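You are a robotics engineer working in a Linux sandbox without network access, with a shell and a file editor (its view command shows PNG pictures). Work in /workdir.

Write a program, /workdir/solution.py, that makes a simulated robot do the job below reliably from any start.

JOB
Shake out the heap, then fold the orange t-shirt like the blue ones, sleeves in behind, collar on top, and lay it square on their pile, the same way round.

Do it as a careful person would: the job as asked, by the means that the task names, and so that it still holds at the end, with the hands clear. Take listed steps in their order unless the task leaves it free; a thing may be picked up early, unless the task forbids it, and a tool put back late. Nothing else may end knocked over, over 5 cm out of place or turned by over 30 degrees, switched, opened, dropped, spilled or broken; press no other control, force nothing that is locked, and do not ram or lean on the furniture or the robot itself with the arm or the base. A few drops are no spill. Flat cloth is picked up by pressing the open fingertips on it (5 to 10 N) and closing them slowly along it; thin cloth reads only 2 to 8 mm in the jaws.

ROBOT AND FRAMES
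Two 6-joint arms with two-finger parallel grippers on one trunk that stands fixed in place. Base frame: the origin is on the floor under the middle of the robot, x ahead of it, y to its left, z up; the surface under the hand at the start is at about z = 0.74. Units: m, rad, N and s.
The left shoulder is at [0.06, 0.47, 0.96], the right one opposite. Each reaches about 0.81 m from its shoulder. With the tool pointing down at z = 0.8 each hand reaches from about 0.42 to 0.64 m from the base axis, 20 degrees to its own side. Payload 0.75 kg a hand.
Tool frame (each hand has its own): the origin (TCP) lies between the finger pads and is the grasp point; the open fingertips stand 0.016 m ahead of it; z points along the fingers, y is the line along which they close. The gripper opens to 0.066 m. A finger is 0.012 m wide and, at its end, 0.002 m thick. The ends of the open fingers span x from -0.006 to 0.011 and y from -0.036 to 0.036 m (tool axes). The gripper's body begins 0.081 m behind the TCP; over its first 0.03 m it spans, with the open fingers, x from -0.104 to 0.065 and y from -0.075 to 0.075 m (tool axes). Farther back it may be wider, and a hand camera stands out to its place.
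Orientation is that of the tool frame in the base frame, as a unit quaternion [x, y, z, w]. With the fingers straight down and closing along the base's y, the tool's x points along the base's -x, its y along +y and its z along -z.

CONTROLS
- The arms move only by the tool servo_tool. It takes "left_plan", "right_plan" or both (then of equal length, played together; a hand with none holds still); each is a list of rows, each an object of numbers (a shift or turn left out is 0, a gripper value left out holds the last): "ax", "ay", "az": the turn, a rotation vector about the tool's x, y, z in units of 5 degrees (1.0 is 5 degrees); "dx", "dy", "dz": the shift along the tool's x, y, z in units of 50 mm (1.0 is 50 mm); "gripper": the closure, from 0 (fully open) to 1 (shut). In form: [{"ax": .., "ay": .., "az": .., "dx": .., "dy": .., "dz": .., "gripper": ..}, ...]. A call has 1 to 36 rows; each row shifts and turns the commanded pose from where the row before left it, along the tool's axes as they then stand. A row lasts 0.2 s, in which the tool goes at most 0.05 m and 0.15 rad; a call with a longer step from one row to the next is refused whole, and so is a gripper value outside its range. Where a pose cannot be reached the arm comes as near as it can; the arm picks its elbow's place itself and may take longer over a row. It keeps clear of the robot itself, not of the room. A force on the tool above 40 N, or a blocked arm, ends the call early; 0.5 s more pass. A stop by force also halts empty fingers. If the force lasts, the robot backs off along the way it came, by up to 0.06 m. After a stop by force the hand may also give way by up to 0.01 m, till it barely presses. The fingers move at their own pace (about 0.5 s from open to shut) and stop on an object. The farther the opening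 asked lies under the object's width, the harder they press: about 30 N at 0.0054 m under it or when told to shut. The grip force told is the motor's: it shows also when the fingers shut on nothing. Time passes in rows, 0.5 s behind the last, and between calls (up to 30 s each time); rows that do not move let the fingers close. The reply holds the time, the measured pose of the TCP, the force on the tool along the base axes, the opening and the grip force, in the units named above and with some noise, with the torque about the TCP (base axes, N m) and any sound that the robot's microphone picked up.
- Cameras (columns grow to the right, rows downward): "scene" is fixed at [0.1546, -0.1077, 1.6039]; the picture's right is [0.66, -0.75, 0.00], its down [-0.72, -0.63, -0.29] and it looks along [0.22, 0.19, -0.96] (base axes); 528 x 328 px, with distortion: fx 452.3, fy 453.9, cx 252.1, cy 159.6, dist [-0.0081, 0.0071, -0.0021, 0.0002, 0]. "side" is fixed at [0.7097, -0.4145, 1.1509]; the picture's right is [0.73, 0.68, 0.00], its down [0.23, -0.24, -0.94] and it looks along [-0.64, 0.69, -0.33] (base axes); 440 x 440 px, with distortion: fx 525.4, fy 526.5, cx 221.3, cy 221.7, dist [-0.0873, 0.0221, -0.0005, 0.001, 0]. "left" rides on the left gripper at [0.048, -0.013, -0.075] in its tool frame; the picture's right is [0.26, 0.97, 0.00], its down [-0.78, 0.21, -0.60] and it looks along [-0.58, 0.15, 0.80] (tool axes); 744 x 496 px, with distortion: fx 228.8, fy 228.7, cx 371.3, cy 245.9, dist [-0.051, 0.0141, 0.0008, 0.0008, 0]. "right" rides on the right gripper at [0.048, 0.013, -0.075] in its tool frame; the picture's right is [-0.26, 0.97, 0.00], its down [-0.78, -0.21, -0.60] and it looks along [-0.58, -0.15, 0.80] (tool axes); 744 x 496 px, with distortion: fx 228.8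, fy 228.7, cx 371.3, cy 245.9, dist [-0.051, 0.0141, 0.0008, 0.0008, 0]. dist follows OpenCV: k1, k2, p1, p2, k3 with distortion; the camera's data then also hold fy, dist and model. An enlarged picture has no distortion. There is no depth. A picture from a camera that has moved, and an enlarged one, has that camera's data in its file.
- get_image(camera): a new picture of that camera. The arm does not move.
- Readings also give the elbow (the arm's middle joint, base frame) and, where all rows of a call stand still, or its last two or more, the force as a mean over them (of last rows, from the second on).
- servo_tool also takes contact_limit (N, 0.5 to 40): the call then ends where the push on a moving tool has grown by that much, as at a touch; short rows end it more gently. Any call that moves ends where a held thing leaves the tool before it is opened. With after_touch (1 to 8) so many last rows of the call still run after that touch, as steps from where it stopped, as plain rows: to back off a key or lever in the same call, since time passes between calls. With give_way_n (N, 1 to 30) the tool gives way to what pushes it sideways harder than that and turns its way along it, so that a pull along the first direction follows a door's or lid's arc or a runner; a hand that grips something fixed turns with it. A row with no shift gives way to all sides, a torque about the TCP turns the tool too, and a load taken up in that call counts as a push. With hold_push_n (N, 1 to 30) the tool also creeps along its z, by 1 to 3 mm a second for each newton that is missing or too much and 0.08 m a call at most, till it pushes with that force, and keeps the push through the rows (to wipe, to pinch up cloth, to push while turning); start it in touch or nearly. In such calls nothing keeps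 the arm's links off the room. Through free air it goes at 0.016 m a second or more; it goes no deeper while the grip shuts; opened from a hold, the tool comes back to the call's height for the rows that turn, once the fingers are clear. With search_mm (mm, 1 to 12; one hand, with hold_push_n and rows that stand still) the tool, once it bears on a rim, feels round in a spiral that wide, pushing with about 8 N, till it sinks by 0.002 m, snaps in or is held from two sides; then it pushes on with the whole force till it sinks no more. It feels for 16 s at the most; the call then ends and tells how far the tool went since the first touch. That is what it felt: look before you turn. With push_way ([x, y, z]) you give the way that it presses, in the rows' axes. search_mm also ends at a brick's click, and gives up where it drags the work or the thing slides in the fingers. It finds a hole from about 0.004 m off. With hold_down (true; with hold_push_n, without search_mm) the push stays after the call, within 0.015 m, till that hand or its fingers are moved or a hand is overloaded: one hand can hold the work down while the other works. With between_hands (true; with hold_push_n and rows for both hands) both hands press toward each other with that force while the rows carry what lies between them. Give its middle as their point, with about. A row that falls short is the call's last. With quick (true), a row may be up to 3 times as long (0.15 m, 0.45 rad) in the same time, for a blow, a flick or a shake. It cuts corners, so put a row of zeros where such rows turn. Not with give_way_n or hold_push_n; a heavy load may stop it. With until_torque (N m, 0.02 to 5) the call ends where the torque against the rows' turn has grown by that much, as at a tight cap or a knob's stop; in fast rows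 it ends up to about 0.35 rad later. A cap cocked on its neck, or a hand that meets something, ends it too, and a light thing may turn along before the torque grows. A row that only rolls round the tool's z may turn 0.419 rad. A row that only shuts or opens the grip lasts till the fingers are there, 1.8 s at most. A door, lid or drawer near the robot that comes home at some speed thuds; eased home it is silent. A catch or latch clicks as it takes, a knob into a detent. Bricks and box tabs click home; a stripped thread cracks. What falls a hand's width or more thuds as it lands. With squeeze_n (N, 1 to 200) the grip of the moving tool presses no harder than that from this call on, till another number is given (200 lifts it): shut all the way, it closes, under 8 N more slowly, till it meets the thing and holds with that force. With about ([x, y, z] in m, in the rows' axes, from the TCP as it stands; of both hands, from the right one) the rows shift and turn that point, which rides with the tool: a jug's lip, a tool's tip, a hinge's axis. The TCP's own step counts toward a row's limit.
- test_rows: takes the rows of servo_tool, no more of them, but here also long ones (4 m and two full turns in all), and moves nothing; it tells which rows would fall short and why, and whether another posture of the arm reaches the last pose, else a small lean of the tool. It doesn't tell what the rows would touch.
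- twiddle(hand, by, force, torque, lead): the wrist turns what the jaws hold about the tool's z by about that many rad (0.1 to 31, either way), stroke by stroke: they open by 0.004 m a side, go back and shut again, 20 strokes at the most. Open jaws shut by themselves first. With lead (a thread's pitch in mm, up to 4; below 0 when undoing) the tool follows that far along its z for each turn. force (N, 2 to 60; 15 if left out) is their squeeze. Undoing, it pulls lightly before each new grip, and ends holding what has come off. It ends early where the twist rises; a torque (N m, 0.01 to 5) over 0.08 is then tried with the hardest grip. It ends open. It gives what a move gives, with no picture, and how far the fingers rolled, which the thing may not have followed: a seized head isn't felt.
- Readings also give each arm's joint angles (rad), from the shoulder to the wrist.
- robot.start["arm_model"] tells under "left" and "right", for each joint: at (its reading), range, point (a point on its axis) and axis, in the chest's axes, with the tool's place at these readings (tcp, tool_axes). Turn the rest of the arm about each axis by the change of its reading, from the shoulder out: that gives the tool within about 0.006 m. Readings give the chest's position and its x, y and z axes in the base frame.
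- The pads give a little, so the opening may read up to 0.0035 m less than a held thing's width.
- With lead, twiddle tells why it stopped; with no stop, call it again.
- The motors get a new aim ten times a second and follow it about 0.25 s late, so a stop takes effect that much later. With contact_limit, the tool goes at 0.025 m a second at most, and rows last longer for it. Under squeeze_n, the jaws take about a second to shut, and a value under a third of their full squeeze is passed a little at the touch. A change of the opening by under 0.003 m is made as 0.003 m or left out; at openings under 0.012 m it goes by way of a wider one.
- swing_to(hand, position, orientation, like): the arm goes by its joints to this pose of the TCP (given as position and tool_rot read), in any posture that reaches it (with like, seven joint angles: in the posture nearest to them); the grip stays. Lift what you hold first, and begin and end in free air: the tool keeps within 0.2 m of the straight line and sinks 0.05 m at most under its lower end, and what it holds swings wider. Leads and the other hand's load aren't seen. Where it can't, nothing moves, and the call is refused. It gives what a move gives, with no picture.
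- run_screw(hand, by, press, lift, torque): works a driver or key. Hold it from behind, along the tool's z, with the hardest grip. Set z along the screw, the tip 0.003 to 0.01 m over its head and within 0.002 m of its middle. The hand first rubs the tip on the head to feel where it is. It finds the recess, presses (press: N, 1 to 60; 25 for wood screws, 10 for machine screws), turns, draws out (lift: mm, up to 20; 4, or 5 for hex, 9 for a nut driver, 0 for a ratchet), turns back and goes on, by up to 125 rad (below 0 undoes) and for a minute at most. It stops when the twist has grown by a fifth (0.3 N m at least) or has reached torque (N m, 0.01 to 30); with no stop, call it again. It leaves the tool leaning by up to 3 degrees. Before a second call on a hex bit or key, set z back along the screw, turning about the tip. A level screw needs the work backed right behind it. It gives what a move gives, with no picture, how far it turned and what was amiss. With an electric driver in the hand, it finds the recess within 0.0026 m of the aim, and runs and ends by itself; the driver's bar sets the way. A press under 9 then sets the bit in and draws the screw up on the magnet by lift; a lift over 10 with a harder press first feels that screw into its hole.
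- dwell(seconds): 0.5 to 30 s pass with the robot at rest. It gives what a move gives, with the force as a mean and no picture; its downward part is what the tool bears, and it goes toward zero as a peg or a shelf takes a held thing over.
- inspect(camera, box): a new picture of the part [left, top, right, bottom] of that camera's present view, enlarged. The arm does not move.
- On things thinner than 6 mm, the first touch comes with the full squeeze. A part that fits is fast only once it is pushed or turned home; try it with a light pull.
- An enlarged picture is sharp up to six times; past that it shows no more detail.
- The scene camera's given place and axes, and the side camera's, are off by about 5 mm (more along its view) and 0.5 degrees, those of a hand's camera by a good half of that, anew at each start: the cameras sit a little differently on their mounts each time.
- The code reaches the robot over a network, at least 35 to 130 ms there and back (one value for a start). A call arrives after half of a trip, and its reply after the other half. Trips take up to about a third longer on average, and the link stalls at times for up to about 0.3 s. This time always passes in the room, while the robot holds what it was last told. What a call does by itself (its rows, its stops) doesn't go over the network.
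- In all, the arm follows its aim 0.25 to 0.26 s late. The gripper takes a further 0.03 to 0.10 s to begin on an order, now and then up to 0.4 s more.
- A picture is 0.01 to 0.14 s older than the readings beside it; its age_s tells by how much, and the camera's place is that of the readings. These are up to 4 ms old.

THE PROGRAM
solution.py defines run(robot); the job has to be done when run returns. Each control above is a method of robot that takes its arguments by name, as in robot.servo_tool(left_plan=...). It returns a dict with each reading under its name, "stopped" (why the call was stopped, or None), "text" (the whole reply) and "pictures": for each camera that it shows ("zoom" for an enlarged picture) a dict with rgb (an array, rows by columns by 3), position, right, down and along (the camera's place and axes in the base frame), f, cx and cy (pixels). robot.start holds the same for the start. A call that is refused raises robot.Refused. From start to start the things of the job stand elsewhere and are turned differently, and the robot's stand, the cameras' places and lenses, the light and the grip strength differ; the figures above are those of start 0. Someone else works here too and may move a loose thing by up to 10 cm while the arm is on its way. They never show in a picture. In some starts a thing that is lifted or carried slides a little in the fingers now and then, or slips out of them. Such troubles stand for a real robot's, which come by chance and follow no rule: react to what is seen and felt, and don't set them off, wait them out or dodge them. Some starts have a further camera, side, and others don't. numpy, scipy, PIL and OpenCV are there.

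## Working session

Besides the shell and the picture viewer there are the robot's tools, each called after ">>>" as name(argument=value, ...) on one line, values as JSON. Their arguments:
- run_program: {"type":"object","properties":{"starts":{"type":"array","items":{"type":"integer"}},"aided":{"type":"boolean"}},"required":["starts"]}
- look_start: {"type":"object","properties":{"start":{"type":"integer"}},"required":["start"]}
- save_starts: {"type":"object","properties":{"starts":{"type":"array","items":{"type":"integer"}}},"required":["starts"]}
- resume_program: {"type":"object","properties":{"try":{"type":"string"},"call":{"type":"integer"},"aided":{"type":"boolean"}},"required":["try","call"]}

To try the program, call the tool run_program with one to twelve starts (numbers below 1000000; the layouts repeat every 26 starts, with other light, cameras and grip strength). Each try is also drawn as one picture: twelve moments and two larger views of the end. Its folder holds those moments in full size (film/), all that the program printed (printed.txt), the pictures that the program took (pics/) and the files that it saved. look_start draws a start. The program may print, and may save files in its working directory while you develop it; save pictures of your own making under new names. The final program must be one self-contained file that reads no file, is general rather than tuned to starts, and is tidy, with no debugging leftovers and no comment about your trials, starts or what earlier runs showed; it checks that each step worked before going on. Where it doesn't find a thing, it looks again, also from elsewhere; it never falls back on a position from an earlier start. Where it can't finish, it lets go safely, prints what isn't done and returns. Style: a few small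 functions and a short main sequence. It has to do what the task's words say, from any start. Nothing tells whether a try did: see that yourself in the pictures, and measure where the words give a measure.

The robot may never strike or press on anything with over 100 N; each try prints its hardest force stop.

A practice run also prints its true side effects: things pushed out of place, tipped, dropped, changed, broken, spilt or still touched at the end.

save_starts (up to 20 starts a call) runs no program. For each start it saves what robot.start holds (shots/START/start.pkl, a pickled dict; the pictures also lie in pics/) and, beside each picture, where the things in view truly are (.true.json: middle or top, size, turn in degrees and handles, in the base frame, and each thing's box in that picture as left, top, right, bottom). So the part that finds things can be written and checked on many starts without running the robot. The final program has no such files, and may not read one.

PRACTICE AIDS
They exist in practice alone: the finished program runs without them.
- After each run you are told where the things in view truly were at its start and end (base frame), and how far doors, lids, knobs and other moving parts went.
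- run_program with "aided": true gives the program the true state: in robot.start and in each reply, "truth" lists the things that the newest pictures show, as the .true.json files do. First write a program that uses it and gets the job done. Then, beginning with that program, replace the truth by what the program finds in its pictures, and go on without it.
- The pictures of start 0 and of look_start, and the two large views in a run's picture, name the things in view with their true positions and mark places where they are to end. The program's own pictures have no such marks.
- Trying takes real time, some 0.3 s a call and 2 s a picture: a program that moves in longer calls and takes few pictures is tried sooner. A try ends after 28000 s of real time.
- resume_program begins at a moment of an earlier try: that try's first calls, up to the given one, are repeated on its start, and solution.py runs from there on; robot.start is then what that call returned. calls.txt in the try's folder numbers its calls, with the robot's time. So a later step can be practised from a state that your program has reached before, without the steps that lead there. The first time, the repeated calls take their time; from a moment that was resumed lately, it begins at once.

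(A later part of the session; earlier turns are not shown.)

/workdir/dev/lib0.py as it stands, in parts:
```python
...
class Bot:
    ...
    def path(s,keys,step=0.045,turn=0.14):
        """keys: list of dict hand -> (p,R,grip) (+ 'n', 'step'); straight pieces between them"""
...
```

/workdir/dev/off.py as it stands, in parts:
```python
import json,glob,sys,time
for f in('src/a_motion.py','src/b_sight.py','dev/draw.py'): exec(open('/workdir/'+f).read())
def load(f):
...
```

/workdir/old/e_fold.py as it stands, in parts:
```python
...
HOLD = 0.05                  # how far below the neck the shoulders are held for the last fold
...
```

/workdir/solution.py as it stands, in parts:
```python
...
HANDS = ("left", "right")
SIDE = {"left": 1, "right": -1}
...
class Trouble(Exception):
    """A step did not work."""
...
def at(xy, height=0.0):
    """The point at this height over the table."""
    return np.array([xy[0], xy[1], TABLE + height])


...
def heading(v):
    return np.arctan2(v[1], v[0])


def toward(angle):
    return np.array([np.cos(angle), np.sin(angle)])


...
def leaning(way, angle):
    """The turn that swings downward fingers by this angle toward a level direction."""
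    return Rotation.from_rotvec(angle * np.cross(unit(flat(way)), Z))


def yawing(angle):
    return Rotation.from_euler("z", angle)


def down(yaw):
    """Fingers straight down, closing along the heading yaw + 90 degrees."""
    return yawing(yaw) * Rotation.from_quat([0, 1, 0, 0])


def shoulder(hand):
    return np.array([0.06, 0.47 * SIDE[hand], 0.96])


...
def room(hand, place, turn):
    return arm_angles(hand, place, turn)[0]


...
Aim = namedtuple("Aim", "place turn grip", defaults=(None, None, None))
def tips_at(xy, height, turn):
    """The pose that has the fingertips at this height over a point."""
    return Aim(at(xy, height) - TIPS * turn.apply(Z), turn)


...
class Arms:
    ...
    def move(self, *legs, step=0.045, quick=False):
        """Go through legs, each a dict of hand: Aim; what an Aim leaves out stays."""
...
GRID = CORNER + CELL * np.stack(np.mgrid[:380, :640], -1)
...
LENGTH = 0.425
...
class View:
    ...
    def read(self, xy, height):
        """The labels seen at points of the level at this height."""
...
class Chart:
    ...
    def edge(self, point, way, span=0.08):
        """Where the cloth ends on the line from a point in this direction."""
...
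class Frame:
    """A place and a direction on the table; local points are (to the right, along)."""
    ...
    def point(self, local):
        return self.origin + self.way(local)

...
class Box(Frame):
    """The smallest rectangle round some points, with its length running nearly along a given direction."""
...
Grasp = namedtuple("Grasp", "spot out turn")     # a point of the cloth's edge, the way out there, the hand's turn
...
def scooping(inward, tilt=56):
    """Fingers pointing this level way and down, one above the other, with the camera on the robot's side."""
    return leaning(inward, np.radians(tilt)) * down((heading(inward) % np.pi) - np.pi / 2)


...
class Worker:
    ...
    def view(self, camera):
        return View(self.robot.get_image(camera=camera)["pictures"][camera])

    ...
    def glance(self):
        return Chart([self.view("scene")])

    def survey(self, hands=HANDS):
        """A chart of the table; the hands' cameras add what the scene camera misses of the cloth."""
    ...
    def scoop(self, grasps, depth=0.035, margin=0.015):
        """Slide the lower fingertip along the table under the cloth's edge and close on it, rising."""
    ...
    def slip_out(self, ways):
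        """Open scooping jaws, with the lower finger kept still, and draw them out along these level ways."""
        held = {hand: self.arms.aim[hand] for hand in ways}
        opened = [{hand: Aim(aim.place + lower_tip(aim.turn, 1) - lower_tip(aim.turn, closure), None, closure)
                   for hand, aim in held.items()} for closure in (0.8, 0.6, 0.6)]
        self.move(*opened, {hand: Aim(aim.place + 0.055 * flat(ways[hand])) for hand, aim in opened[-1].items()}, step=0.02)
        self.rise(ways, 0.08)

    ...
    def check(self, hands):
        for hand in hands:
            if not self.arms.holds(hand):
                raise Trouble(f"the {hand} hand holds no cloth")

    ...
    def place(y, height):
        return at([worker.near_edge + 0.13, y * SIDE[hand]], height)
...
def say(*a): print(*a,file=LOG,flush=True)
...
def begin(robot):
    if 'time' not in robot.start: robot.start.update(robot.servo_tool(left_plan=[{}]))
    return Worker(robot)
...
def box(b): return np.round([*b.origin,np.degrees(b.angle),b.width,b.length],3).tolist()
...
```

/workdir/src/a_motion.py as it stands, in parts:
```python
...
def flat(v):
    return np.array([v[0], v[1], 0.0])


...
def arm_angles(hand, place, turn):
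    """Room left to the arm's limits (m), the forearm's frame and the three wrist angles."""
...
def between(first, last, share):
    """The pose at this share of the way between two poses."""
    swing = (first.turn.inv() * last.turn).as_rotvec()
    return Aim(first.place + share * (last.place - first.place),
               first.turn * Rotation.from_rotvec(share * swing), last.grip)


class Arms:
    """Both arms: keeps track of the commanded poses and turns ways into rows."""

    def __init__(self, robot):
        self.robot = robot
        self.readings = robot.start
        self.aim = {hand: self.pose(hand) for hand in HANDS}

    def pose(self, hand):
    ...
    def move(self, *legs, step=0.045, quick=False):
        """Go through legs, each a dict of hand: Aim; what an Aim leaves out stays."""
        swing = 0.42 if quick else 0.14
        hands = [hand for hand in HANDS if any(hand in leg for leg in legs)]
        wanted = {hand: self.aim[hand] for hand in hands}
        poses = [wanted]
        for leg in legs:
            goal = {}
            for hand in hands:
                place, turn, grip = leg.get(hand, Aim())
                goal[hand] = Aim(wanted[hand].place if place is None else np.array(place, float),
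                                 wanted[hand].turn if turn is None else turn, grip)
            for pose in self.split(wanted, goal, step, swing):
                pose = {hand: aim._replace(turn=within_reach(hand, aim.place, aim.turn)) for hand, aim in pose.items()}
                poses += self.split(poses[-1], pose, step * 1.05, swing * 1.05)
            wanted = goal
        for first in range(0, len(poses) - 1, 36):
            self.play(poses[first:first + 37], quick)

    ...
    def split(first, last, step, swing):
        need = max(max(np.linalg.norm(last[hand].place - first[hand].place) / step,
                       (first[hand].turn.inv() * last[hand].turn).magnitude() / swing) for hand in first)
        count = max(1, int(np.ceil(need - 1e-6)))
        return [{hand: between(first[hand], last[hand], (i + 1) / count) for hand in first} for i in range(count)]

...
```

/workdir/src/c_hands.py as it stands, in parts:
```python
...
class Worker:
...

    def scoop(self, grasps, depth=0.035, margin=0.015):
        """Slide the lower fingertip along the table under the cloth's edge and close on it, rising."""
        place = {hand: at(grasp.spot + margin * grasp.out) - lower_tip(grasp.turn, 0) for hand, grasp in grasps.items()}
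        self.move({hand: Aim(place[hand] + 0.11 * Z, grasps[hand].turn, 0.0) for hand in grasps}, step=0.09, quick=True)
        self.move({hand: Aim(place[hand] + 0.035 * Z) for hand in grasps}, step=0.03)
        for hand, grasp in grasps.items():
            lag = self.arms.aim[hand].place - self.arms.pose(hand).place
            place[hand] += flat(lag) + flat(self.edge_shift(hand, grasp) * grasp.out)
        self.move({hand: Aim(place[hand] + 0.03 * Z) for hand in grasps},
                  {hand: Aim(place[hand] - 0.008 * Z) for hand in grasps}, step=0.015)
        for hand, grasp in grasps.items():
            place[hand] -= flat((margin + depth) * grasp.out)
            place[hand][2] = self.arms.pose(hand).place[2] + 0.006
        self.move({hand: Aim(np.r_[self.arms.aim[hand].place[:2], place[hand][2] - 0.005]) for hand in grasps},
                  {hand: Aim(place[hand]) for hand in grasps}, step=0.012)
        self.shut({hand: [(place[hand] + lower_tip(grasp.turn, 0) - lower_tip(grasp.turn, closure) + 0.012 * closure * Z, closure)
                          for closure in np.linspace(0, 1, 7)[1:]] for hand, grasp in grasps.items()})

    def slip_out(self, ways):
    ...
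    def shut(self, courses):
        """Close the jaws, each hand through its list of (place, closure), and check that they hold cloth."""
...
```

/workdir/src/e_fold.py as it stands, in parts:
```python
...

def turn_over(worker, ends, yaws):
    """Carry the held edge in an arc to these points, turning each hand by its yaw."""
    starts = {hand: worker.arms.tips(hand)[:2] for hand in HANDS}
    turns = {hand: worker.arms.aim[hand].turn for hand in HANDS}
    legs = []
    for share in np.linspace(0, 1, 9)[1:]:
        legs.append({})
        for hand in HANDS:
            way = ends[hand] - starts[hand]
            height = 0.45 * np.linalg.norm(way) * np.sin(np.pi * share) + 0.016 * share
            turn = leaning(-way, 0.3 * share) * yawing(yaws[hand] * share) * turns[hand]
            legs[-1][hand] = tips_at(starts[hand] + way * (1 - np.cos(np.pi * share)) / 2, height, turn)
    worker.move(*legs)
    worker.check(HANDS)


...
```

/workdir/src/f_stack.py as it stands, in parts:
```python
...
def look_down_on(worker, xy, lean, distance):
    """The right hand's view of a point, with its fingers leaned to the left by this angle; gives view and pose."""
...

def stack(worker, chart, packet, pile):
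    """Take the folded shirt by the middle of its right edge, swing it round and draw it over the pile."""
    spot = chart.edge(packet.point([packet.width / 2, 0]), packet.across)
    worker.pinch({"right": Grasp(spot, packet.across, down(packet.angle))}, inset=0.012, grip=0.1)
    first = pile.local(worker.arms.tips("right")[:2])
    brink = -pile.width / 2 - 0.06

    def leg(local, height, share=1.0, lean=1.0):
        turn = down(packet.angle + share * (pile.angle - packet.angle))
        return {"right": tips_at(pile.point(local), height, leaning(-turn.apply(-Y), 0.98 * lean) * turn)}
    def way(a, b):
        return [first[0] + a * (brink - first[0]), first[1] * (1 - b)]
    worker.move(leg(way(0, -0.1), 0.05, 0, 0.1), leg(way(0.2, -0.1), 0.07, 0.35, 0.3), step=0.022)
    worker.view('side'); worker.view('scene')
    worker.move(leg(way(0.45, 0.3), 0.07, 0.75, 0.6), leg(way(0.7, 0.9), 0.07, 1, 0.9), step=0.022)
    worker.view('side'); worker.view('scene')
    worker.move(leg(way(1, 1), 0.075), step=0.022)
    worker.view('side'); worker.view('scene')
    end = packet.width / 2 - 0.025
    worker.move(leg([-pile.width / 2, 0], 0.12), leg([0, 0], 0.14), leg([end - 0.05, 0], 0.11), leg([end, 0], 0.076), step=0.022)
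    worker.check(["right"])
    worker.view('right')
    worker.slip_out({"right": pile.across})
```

View /workdir/t.png

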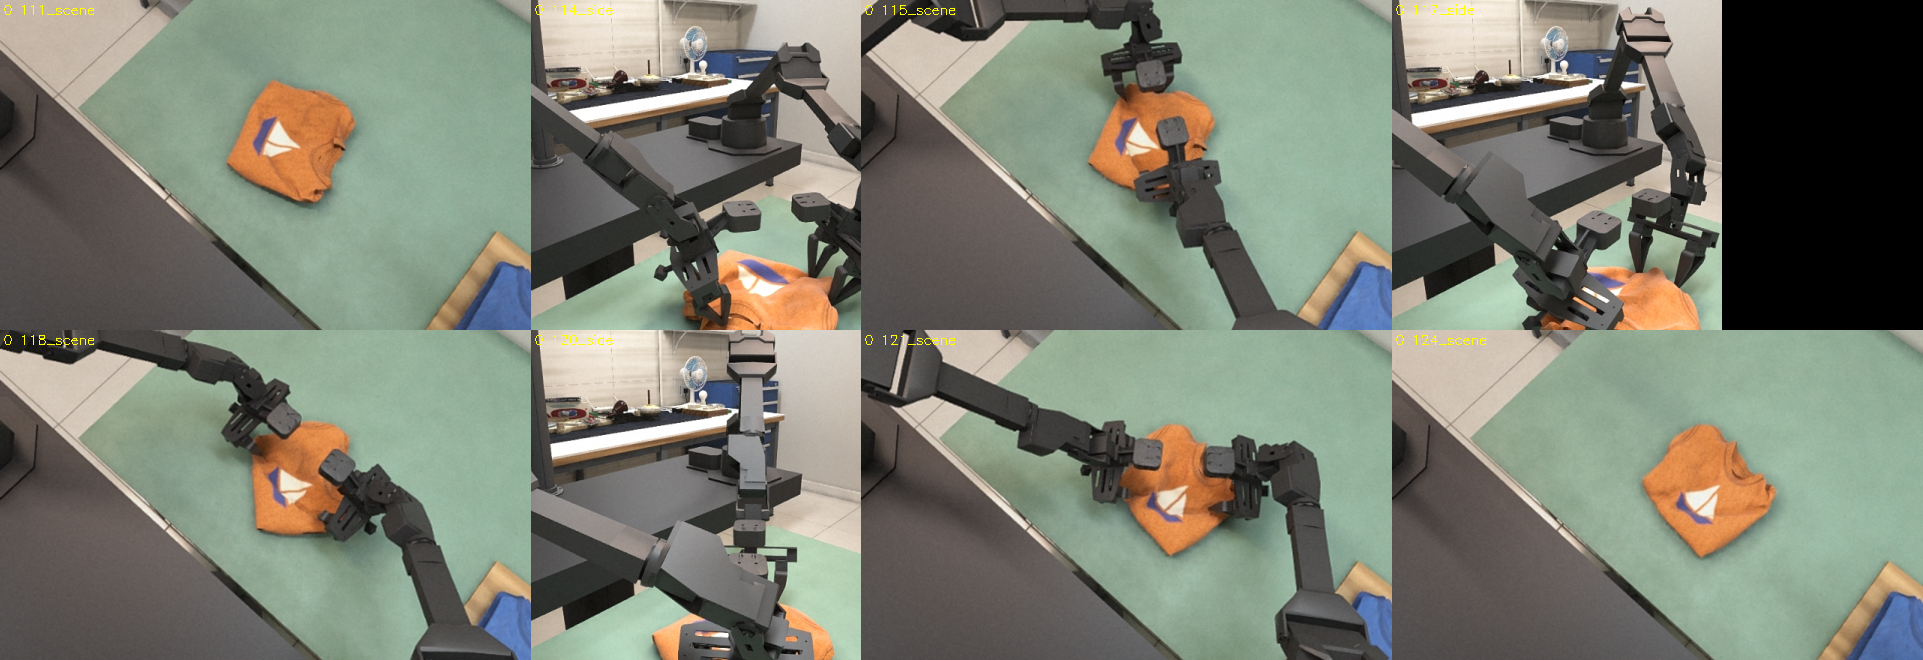

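```bash
cd /workdir; cat old/e_fold.py | sed -n '/def fold_across/,$p'; ls runs/018*/pics | grep png | tr '\n' ' '; ls runs/017*/pics | grep png | tr '\n' ' '; ./zoom 400 4 $(ls runs/018*/pics/*.png | tail -12)
```

```text
def fold_across(worker, chart, length):
    """Take the strip by its shoulders and turn the collar's half over onto the hem's."""
    strip = Box(GRID[chart.cloth], 0)
    grasps = {}
    for hand in HANDS:
        out = -SIDE[hand] * strip.across
        spot = chart.edge(strip.point([-SIDE[hand] * strip.width / 2, HOLD - strip.length / 2]), out)
        grasps[hand] = Grasp(spot, out, scooping(-out))
    worker.scoop(grasps)
    start = {hand: worker.arms.aim[hand].place for hand in HANDS}

    def leg(ahead, height, roll, tilt=56, swing=0.0):
        return {hand: Aim(at(start[hand][:2] + ahead * strip.along, height),
                          Rotation.from_euler("z", swing * SIDE[hand]) * scooping(-grasps[hand].out, tilt)
                          * Rotation.from_euler("z", -SIDE[hand] * roll, degrees=True)) for hand in HANDS}
    worker.move(leg(0.0, 0.10, 30), leg(0.01, 0.19, 80), step=0.03)
    worker.check(HANDS)
    hem = worker.glance().edge(strip.point([0, strip.length / 2 - 0.08]), strip.along, 0.12)
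    span = (hem - start["left"][:2]) @ strip.along + 2 * length - LENGTH - HOLD + 0.005
    worker.move(leg(0.45 * span, 0.185, 110), leg(0.75 * span, 0.135, 140, 53, 0.15), leg(0.93 * span, 0.075, 160, 50, 0.25),
                leg(span, 0.032, 170, 50, 0.25), step=0.03)
    worker.check(HANDS)
    worker.slip_out({hand: grasp.out for hand, grasp in grasps.items()})
111_scene.png 114_right.png 116_right.png 119_right.png 120_scene.png 122_scene.png 123_right.png 125_scene.png 127_right.png 130_right.png 110_scene.png 112_right.png 114_right.png 118_right.png 120_side.png 121_scene.png 124_right.png 127_right.png 129_right.png 
```

View /workdir/t.png

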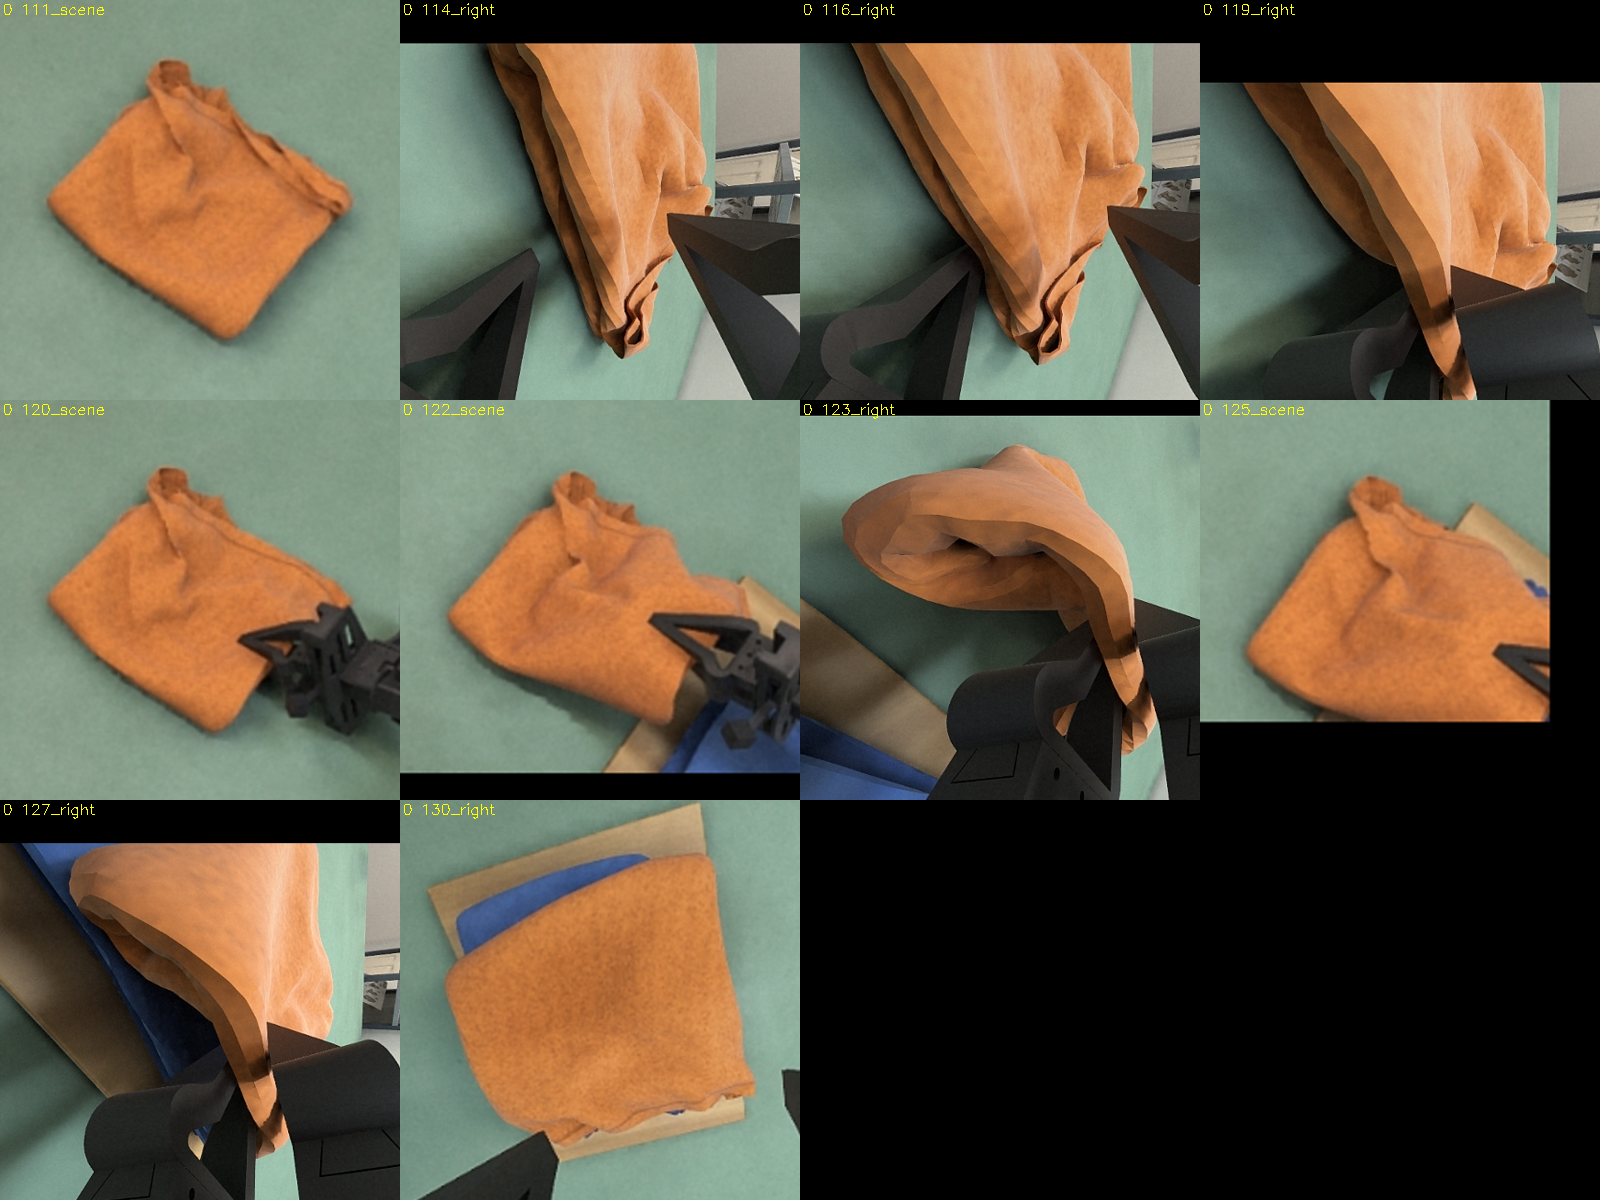

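```bash
cd /workdir; cp src/e_fold.py old/e_fold_pinch.py; python3 - <<'E'
s=open('src/e_fold.py').read()
s=s[:s.index('def fold_across(')]+'''def pressing(hand, points, angles):
    """Orientations with level fingertips along a way, which turn by these angles and lean as little as they can."""
    outward = heading(at(points[-1]) - shoulder(hand))
    for lean in np.radians(range(0, 48, 3)):
        for more in np.radians([0, 15, -15, 30, -30, 45, 60]):
            yaws = outward + more + angles - angles[-1]
            turns = [leaning(toward(yaw), lean) * down(yaw) for yaw in yaws]
            if all(room(hand, tips_at(point, 0, turn).place, turn) > 0.008 for point, turn in zip(points, turns)):
                return turns
    raise Trouble(f"the {hand} hand cannot slide the shirt there")


def slide(worker, start, goal, spots):
    """Press each hand's open fingertips on its spot of the cloth and slide the cloth from one frame to another."""
    shares = np.linspace(0, 1, 13)
    angles = start.angle + shares * (goal.angle - start.angle)
    frames = [Frame(start.origin + share * (goal.origin - start.origin), angle) for share, angle in zip(shares, angles)]
    points = {hand: [frame.point(spot) for frame in frames] for hand, spot in spots.items()}
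    turns = {hand: pressing(hand, points[hand], angles) for hand in spots}

    def leg(i, height):
        return {hand: tips_at(points[hand][i], height, turns[hand][i])._replace(grip=0.0) for hand in spots}
    worker.move(leg(0, 0.12), step=0.09, quick=True)
    worker.move(leg(0, 0.04), leg(0, -0.004), *[leg(i, -0.004) for i in range(1, len(shares))], leg(-1, 0.06), step=0.025)


def fold_across(worker, chart, strip, length):
    """Take the strip by both sides at its shoulders and turn the collar's half over onto the hem's."""
    grasps = {}
    for hand in HANDS:
        out = SIDE[hand] * strip.across
        spot = chart.edge(strip.point([SIDE[hand] * strip.width / 2, strip.length / 2 - HOLD]), out)
        grasps[hand] = Grasp(spot, out, scooping(-out))
    worker.scoop(grasps, depth=0.03)
    start = {hand: worker.arms.aim[hand].place[:2] for hand in HANDS}

    def leg(ahead, height, roll, tilt=56, swing=0.0):
        return {hand: Aim(at(start[hand] - ahead * strip.along + 0.004 * grasps[hand].out, height),
                          yawing(swing * SIDE[hand]) * scooping(-grasps[hand].out, tilt) * yawing(-SIDE[hand] * np.radians(roll)))
                for hand in HANDS}
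    worker.move(leg(0.0, 0.10, 30), leg(0.01, 0.19, 80), step=0.03)
    worker.check(HANDS)
    worker.view('side')
    hem = worker.glance().edge(strip.point([0, 0.08 - strip.length / 2]), -strip.along, 0.12)
    span = (start["left"] - hem) @ strip.along + 2 * length - LENGTH - HOLD + 0.005
    say('span',span,'hem',hem)
    worker.move(leg(0.45 * span, 0.185, 110), leg(0.75 * span, 0.135, 140, 53, 0.15), leg(0.93 * span, 0.075, 160, 50, 0.25),
                leg(span, 0.032, 170, 50, 0.25), step=0.03)
    worker.check(HANDS)
    worker.view('side'); worker.view('scene')
    worker.slip_out({hand: grasp.out for hand, grasp in grasps.items()})
'''
s=s.replace('def turn_over','HOLD = 0.055                 # from the collar\'s top to where the hands take the strip\n\n\ndef turn_over')
open('src/e_fold.py','w').write(s)
s=open('src/f_stack.py').read()
o=open('old/f_stack.py').read()
s=s[:s.index('def stack(')]+o[o.index('def stack('):]
open('src/f_stack.py','w').write(s)
E
cat > dev/n9.py <<'E'
def run(robot):
    w=begin(robot); w.near_edge=0.195
    try:
        chart=w.survey(); strip=Box(GRID[chart.cloth],np.radians(105)); say('STRIP',box(strip))
        slide(w,strip,Frame([0.48,-0.05],np.radians(186)),{"left":[0,0.12],"right":[0,-0.12]})
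        chart=w.survey(); strip=Box(GRID[chart.cloth],np.radians(180)); say('STRIP',box(strip))
        fold_across(w,chart,strip,0.229)
        chart=w.survey(); packet=Box(GRID[chart.cloth],0); say('PACKET',box(packet))
        look_down_on(w,GRID[chart.cloth].mean(0),0.7,0.25)
    except Trouble as e: say('TROUBLE',e)
E
./mk dev/n9.py; python3 - <<'E'
import sys; sys.path.insert(0,'/workdir')
import os; os.chdir('/tmp')
from solution import *
st=Frame([0.43,-0.033],np.radians(105)); g=Frame([0.48,-0.05],np.radians(186))
sh=np.linspace(0,1,13); an=st.angle+sh*(g.angle-st.angle); fr=[Frame(st.origin+s*(g.origin-st.origin),a) for s,a in zip(sh,an)]
for h,sp in {"left":[0,0.12],"right":[0,-0.12]}.items():
    t=pressing(h,[f.point(sp) for f in fr],an); print(h,t[0].apply(Z),t[-1].apply(Z),t[-1].apply(X))
E
```

```text
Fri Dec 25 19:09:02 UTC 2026
left [-0.08186417 -0.06499582 -0.9945219 ] [ 0.05138924 -0.09102388 -0.9945219 ] [-0.48893592  0.86603433 -0.10452846]
right [ 0.36998586 -0.33631899 -0.8660254 ] [ 0.39005688  0.31281884 -0.8660254 ] [-0.67559834 -0.54181813 -0.5       ]
```

>>> resume_program(try="036_start0", call=74)

```text
start 0: the program ran to its end; ended at 135 s after 21 calls; force stops 0; side effects: none; picture: runs/040_start0/film.png
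truly, at the start (base frame, m): orange t-shirt middle [0.346, -0.042, 0.774], its own corners (two of the hem, then the upper outer ends) [[0.277, -0.037, 0.742], [0.333, -0.042, 0.741], [0.367, -0.138, 0.741], [0.293, 0.044, 0.745]], the middle of its top edge [0.437, -0.055, 0.742], 21% lying open
truly, at the end (base frame, m): orange t-shirt middle [0.51, -0.061, 0.757], its own corners (two of the hem, then the upper outer ends) [[0.597, -0.041, 0.748], [0.578, -0.09, 0.753], [0.532, -0.162, 0.753], [0.498, 0.013, 0.756]], the middle of its top edge [0.6, -0.047, 0.751], 28% lying open; folded blue t-shirt middle [0.413, -0.508, 0.779], turned -89.0 degrees; folded blue t-shirt middle [0.423, -0.504, 0.758], turned -91.0 degrees; pile board middle [0.418, -0.503, 0.744], turned -90.0 degrees
```

```bash
cd /workdir; ./show 1 >/tmp/o; cat /tmp/o; ./zoom 450 4 $(ls $(ls -d runs/* | tail -1)/pics/*.png | tail -12)
```

```text
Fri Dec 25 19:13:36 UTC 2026
runs/040_start0 95 135.2 s servo_tool
  survey: area 0.076 print False blind 0 cam {'left': [0.0, 0.0, 0.0], 'right': [0.0, 0.0, 0.0]} real 147
STRIP [0.43, -0.033, 105.422, 0.203, 0.417]
2 [slide<run] t=109.7 l:[0.398, 0.084, 0.878] e=[-2, 0, 2] o=65.5 r:[0.458, -0.145, 0.875] e=[2, -2, 1] o=65.9 
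3 [slide<run] t=114.5 l:[0.361, -0.054, 0.797] e=[1, 7, -19] o=65.5 r:[0.596, -0.05, 0.793] e=[3, -7, -21] o=65.9 
4 [retire<survey] t=116.5 l:[0.441, 0.362, 1.15] e=[1, 2, 0] o=65.5 r:[0.447, -0.36, 1.14] e=[7, 0, -10] o=65.9 
  survey: area 0.074 print False blind 0 cam {'left': [0.0, 0.0, 0.0], 'right': [0.0, 0.0, 0.0]} real 167
STRIP [0.486, -0.048, 180.843, 0.202, 0.413]
6 [scoop<fold_across] t=118.2 l:[0.333, 0.05, 0.895] e=[0, 0, 7] o=65.5 r:[0.343, -0.158, 0.894] e=[7, -2, 6] o=65.9 
7 [scoop<fold_across] t=119.3 l:[0.334, 0.05, 0.816] e=[1, 1, 3] o=65.5 r:[0.344, -0.158, 0.818] e=[8, -1, 5] o=65.9 
  edge shift left -13 spot [0.333 0.041] lean 56 off 56
  edge shift right 21 spot [ 0.336 -0.148] lean 56 off 56
10 [scoop<fold_across] t=121.1 l:[0.335, 0.039, 0.779] e=[3, 3, 9] o=64.7 r:[0.33, -0.176, 0.773] e=[1, 0, 3] o=65.9 
11 [scoop<fold_across] t=122.7 l:[0.335, -0.006, 0.788] e=[2, 3, 3] o=65.5 r:[0.331, -0.134, 0.78] e=[3, -3, 0] o=65.9 
12 [shut<scoop] t=124.5 l:[0.333, 0.006, 0.775] e=[1, -4, 7] o=2.7 r:[0.335, -0.147, 0.768] e=[6, 4, 5] o=2.0 
13 [fold_across<run] t=127.4 l:[0.338, 0.014, 0.919] e=[-4, 0, -11] o=2.7 r:[0.338, -0.154, 0.922] e=[-1, 0, -8] o=2.0 
span 0.2580438282066424 hem [ 0.60817731 -0.0461665 ]
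16 [fold_across<run] t=131.2 l:[0.592, 0.015, 0.777] e=[2, -2, 5] o=2.7 r:[0.586, -0.149, 0.772] e=[-1, 2, 0] o=1.6 
19 [slip_out<fold_across] t=133.2 l:[0.586, 0.06, 0.769] e=[-3, -4, -13] o=26.9 r:[0.589, -0.196, 0.771] e=[2, 0, -12] o=26.1 
20 [rise<slip_out] t=134.2 l:[0.59, 0.061, 0.851] e=[1, -3, -11] o=26.9 r:[0.59, -0.196, 0.85] e=[3, 1, -12] o=26.1 
21 [retire<survey] t=135.2 l:[0.586, 0.072, 0.895] e=[146, -288, -255] o=65.9 r:[0.579, -0.207, 0.909] e=[139, 153, -241] o=65.9 !! left hand out of reach, approached as far as the arm can
TROUBLE left hand out of reach, approached as far as the arm can
```

View /workdir/t.png

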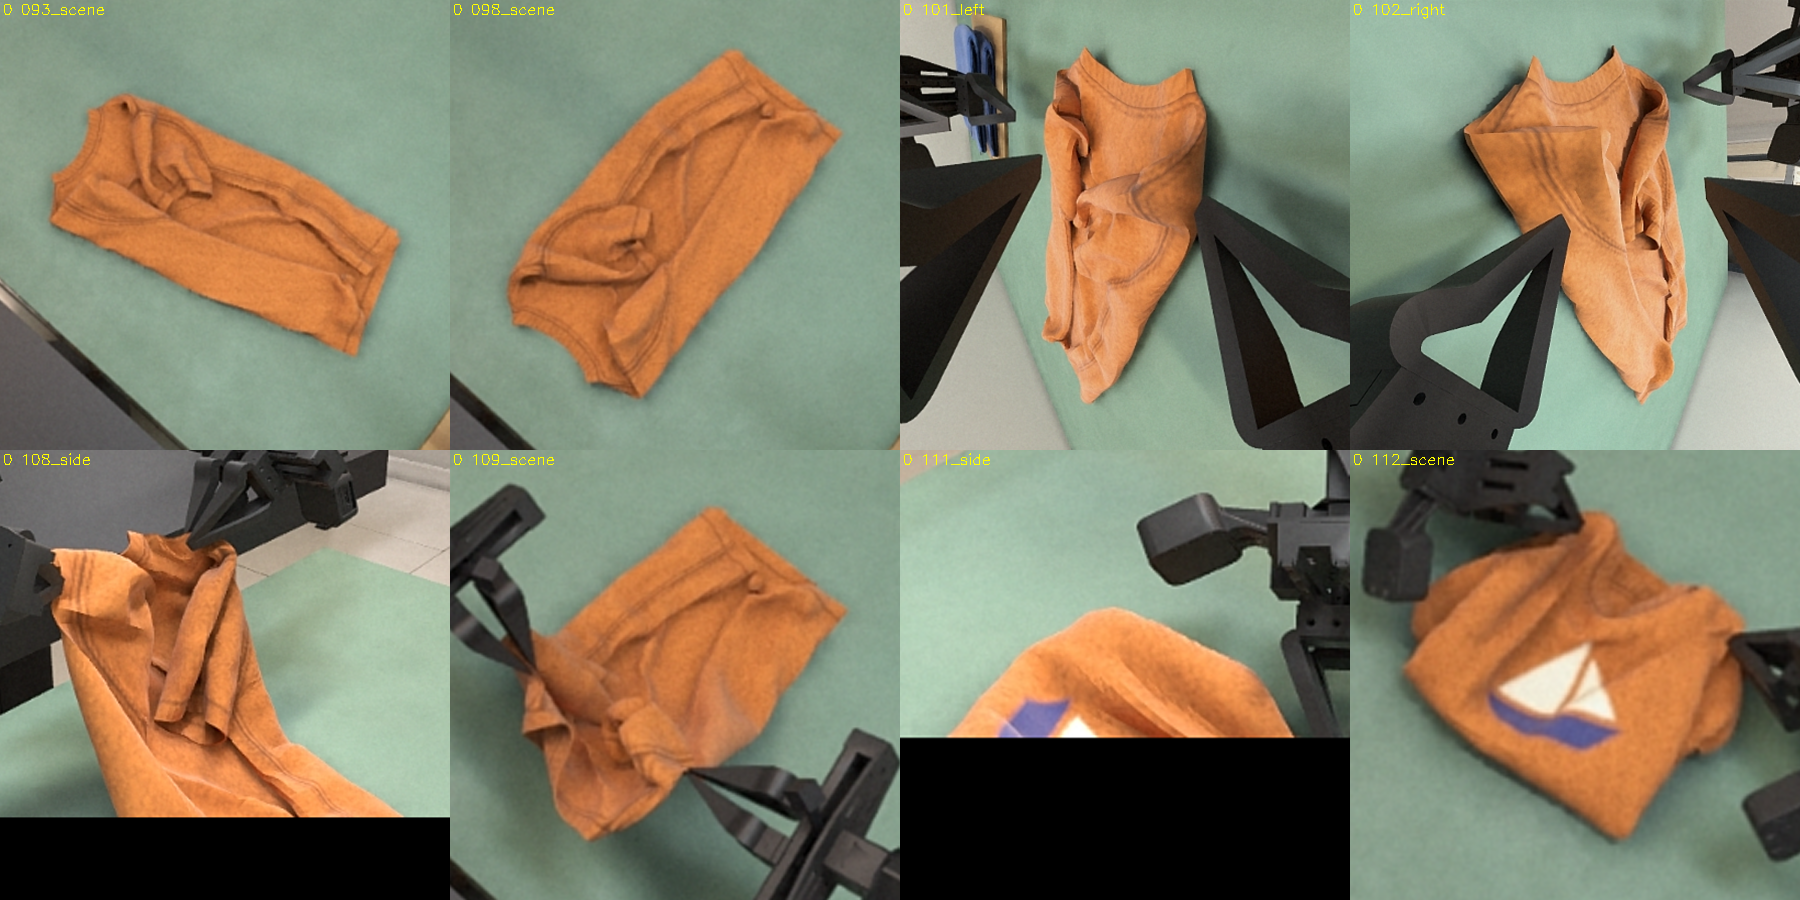

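```bash
cd /workdir; ls runs/040_start0/film; python3 -c "
import cv2
im=cv2.imread('runs/040_start0/film.png'); print(im.shape)
cv2.imwrite('t.png',im)"
```

```text
00_62s.png
01_68s.png
02_75s.png
03_93s.png
04_99s.png
05_106s.png
06_108s.png
07_114s.png
08_117s.png
09_128s.png
10_131s.png
11_135s.png
(1000, 1280, 3)
```

View /workdir/t.png

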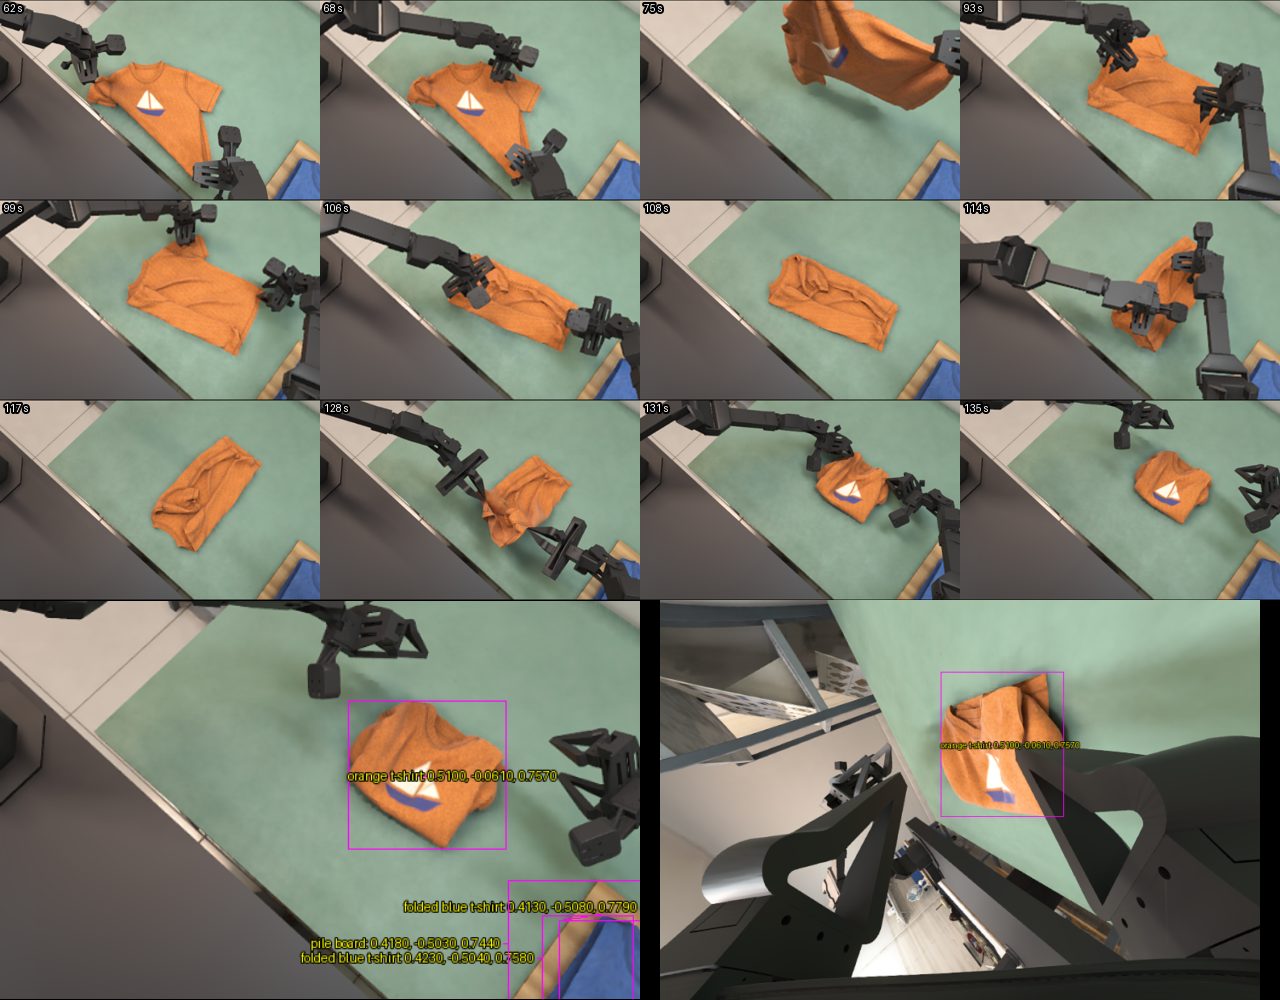

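```bash
cd /workdir; python3 - <<'E'
s=open('src/a_motion.py').read()
s=s.replace('''class Arms:''','''def halfway(hand, first, last):
    """The pose midway between two, on the way round that the wrist's twist allows."""
    middle = between(first, last, 0.5)
    before, twist, after = (arm_angles(hand, pose.place, pose.turn)[2][2] for pose in (first, middle, last))
    wound = abs(after - before) > 2 and abs(twist - (before + after) / 2) > 2
    return middle._replace(turn=middle.turn * yawing(np.pi)) if wound else middle


class Arms:''')
s=s.replace('''            for pose in self.split(wanted, goal, step, swing):
''','''            far = any((wanted[hand].turn.inv() * goal[hand].turn).magnitude() > 1 for hand in hands)
            stages = [wanted, *[{hand: halfway(hand, wanted[hand], goal[hand]) for hand in hands}] * far, goal]
            for pose in sum((self.split(*ends, step, swing) for ends in zip(stages, stages[1:])), []):
''')
open('src/a_motion.py','w').write(s)
s=open('src/e_fold.py').read()
i=s.index('    worker.move(leg(0.0, 0.10, 30)')
s=s[:i]+'''    back = 0.265 - min(start["left"][0], start["right"][0])
    worker.move(leg(back, 0.05, 10), leg(back + 0.02, 0.07, 70), leg(back + 0.09, 0.07, 130), leg(back + 0.17, 0.06, 160), step=0.03)
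    worker.check(HANDS)
    worker.view('side')
    hem = worker.glance().edge(strip.point([0, 0.08 - strip.length / 2]), -strip.along, 0.12)
    span = (start["left"] - hem) @ strip.along + 2 * length - LENGTH - HOLD + 0.005
    say('span',span,'hem',hem)
    worker.move(leg(span - 0.04, 0.05, 170, 52, 0.2), leg(span, 0.032, 170, 50, 0.25), step=0.03)
    worker.check(HANDS)
    worker.view('side'); worker.view('scene')
    worker.slip_out({hand: grasp.out for hand, grasp in grasps.items()})
'''
s=s.replace('depth=0.03)','depth=0.04)').replace('0.004 * grasps[hand].out','0.008 * grasps[hand].out')
open('src/e_fold.py','w').write(s)
E
cat > dev/n10.py <<'E'
def run(robot):
    w=begin(robot); w.near_edge=0.195
    try:
        chart=w.survey(); strip=Box(GRID[chart.cloth],np.radians(180)); say('STRIP',box(strip))
        fold_across(w,chart,strip,0.222)
        chart=w.survey(); packet=Box(GRID[chart.cloth],0); say('PACKET',box(packet))
        look_down_on(w,GRID[chart.cloth].mean(0),0.7,0.25)
    except Trouble as e: say('TROUBLE',e)
E
./mk dev/n10.py; sed -n '74,82p' runs/040_start0/calls.txt
cat > z <<'E'
#!/bin/bash
# z N [cols] [size]: log and zoomed last N pictures of the newest run
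cd /workdir; ./show 1; ./zoom ${3:-450} ${2:-4} $(ls $(ls -d runs/* | tail -1)/pics/*.png | tail -$1)
E
chmod +x z
```

```text
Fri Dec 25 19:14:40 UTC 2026
74 107.5 s servo_tool
75 107.6 s get_image
76 109.7 s servo_tool
77 114.5 s servo_tool
78 116.5 s servo_tool
79 116.5 s get_image
80 118.2 s servo_tool
81 119.3 s servo_tool
82 119.4 s get_image
```

>>> resume_program(try="040_start0", call=78)

```text
start 0: the program ran to its end; ended at 126 s after 9 calls; force stops 0; side effects: try tee is still touched; picture: runs/041_start0/film.png
truly, at the start (base frame, m): orange t-shirt middle [0.346, -0.042, 0.774], its own corners (two of the hem, then the upper outer ends) [[0.277, -0.037, 0.742], [0.333, -0.042, 0.741], [0.367, -0.138, 0.741], [0.293, 0.044, 0.745]], the middle of its top edge [0.437, -0.055, 0.742], 21% lying open
truly, at the end (base frame, m): orange t-shirt middle [0.478, -0.06, 0.75], its own corners (two of the hem, then the upper outer ends) [[0.677, -0.025, 0.749], [0.659, -0.072, 0.754], [0.351, -0.1, 0.752], [0.421, -0.066, 0.754]], the middle of its top edge [0.297, -0.059, 0.742], 49% lying open; folded blue t-shirt middle [0.423, -0.504, 0.758], turned -91.0 degrees; pile board middle [0.418, -0.503, 0.744], turned -90.0 degrees; folded blue t-shirt middle [0.413, -0.508, 0.779], turned -89.0 degrees
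```

```bash
cd /workdir; ./z 6 3
```

```text
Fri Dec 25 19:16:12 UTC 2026
runs/041_start0 87 126.1 s servo_tool
1 [retire<survey] t=117.4 r:[0.439, -0.359, 1.153] e=[-1, 1, 3] o=65.9 
  survey: area 0.074 print False blind 0 cam {'left': [0.0, 0.0, 0.0], 'right': [0.0, 0.0, 0.0]} real 30
STRIP [0.486, -0.048, 180.774, 0.202, 0.413]
3 [scoop<fold_across] t=119.6 l:[0.336, 0.047, 0.893] e=[3, -2, 5] o=65.5 r:[0.339, -0.158, 0.9] e=[3, -1, 13] o=65.9 
4 [scoop<fold_across] t=120.8 l:[0.335, 0.049, 0.816] e=[2, -1, 4] o=65.5 r:[0.341, -0.158, 0.825] e=[5, -1, 12] o=65.9 
  edge shift left -13 spot [0.333 0.041] lean 56 off 56
  edge shift right 21 spot [ 0.336 -0.148] lean 56 off 56
7 [scoop<fold_across] t=122.6 l:[0.335, 0.04, 0.778] e=[3, 3, 9] o=64.7 r:[0.332, -0.176, 0.78] e=[1, 0, 11] o=65.9 
8 [scoop<fold_across] t=124.3 l:[0.333, -0.015, 0.786] e=[1, 3, 1] o=65.5 r:[0.332, -0.125, 0.794] e=[2, -4, 8] o=65.9 
9 [shut<scoop] t=126.1 l:[0.332, -0.003, 0.772] e=[0, -4, 3] o=2.7 r:[0.336, -0.137, 0.783] e=[6, 4, 13] o=0.0 
TROUBLE the right hand holds no cloth
```

View /workdir/t.png

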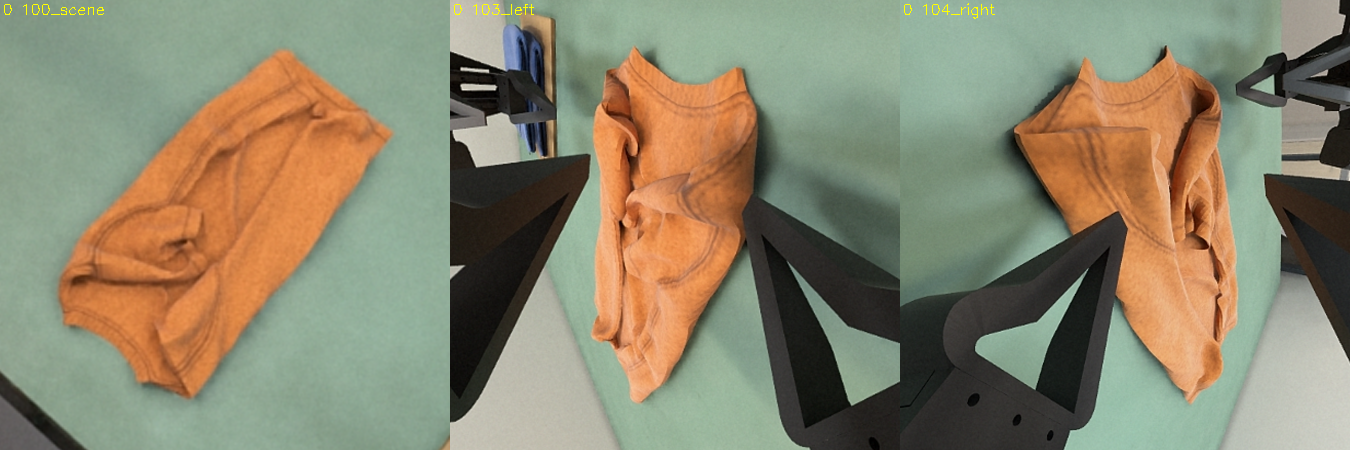

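```bash
cd /workdir; python3 - <<'E'
s=open('src/c_hands.py').read()
i=s.index('        self.move({hand: Aim(place[hand] + 0.03 * Z) for hand in grasps},')
j=s.index('        self.shut({hand: [(place[hand] + lower_tip')
s=s[:i]+'''        self.move({hand: Aim(place[hand] + 0.03 * Z) for hand in grasps},
                  {hand: Aim(place[hand] - 0.008 * Z) for hand in grasps}, step=0.015)
        self.touch(grasps)
        for hand in grasps:
            place[hand][2] = self.arms.pose(hand).place[2]
        self.move(*[{hand: Aim(place[hand] - flat(ahead * grasp.out) + height * Z) for hand, grasp in grasps.items()}
                    for ahead, height in ((0, -0.006), (margin + 0.012, -0.006), (margin + depth, 0.003))], step=0.012)
        for hand, grasp in grasps.items():
            place[hand] += 0.006 * Z - flat((margin + depth) * grasp.out)
'''+s[j:]
s=s.replace('''    def scoop(self,''','''    def touch(self, hands):
        """Lower these hands in small steps till they sink no more."""
        for _ in range(4):
            before = {hand: self.arms.pose(hand).place[2] for hand in hands}
            self.move({hand: Aim(self.arms.aim[hand].place - 0.006 * Z) for hand in hands})
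            hands = [hand for hand in hands if before[hand] - self.arms.pose(hand).place[2] > 0.0025]
            if not hands:
                return

    def scoop(self,''')
open('src/c_hands.py','w').write(s)
E
./mk dev/n10.py
```

```text
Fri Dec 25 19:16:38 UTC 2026
```

>>> resume_program(try="040_start0", call=78)

```text
start 0: the program ran to its end; ended at 126 s after 11 calls; force stops 1, the hardest at 40 N; side effects: try tee is still touched; picture: runs/042_start0/film.png
truly, at the start (base frame, m): orange t-shirt middle [0.346, -0.042, 0.774], its own corners (two of the hem, then the upper outer ends) [[0.277, -0.037, 0.742], [0.333, -0.042, 0.741], [0.367, -0.138, 0.741], [0.293, 0.044, 0.745]], the middle of its top edge [0.437, -0.055, 0.742], 21% lying open
truly, at the end (base frame, m): orange t-shirt middle [0.478, -0.057, 0.749], its own corners (two of the hem, then the upper outer ends) [[0.677, -0.025, 0.749], [0.659, -0.072, 0.754], [0.351, -0.098, 0.752], [0.423, -0.063, 0.754]], the middle of its top edge [0.297, -0.056, 0.742], 51% lying open; folded blue t-shirt middle [0.423, -0.504, 0.758], turned -91.0 degrees; pile board middle [0.418, -0.503, 0.744], turned -90.0 degrees; folded blue t-shirt middle [0.413, -0.508, 0.779], turned -89.0 degrees
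```

```bash
cd /workdir; ./z 6 3; grep touch $(ls -d runs/* | tail -1)/log.txt
```

```text
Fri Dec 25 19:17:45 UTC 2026
runs/042_start0 89 126.4 s servo_tool
1 [retire<survey] t=117.4 r:[0.439, -0.359, 1.153] e=[-1, 1, 3] o=65.9 
  survey: area 0.074 print False blind 0 cam {'left': [0.0, 0.0, 0.0], 'right': [0.0, 0.0, 0.0]} real 22
STRIP [0.486, -0.048, 180.774, 0.202, 0.413]
3 [scoop<fold_across] t=119.6 l:[0.336, 0.047, 0.893] e=[3, -2, 5] o=65.5 r:[0.339, -0.158, 0.9] e=[3, -1, 13] o=65.9 
4 [scoop<fold_across] t=120.8 l:[0.335, 0.049, 0.816] e=[2, -1, 4] o=65.5 r:[0.341, -0.158, 0.825] e=[5, -1, 12] o=65.9 
  edge shift left -13 spot [0.333 0.041] lean 56 off 56
  edge shift right 21 spot [ 0.336 -0.148] lean 56 off 56
7 [scoop<fold_across] t=122.6 l:[0.334, 0.04, 0.778] e=[3, 3, 9] o=64.7 r:[0.332, -0.176, 0.781] e=[1, 1, 11] o=65.9 
8 [touch<scoop] t=123.4 l:[0.335, 0.04, 0.778] e=[4, 3, 15] o=64.0 r:[0.332, -0.176, 0.775] e=[1, 0, 11] o=65.9 
9 [touch<scoop] t=124.1 r:[0.333, -0.176, 0.769] e=[2, 1, 11] o=65.9 
10 [touch<scoop] t=124.8 r:[0.333, -0.176, 0.767] e=[2, 1, 15] o=65.1 
11 [scoop<fold_across] t=126.4 l:[0.346, 0.026, 0.779] e=[14, 43, -2] o=65.5 r:[0.334, -0.154, 0.77] e=[4, -33, 0] o=65.9 !! stopped in row 6 (left hand): the force on the tool passed its limit at 40 
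TROUBLE stopped in row 6 (left hand): the force on the tool passed its limit at 40 N (the readings are from after the stop); the commanded pose is now the measured one
8 [touch<scoop] t=123.4 l:[0.335, 0.04, 0.778] e=[4, 3, 15] o=64.0 F=[-11.8, 24.3, 29.1] r:[0.332, -0.176, 0.775] e=[1, 0, 11] o=65.9 F=[-4.5, -1.1, 5.9] 
9 [touch<scoop] t=124.1 r:[0.333, -0.176, 0.769] e=[2, 1, 11] o=65.9 F=[-4.3, -2.6, 6.1] 
10 [touch<scoop] t=124.8 r:[0.333, -0.176, 0.767] e=[2, 1, 15] o=65.1 F=[-6.9, -5.6, 12.6] 
```

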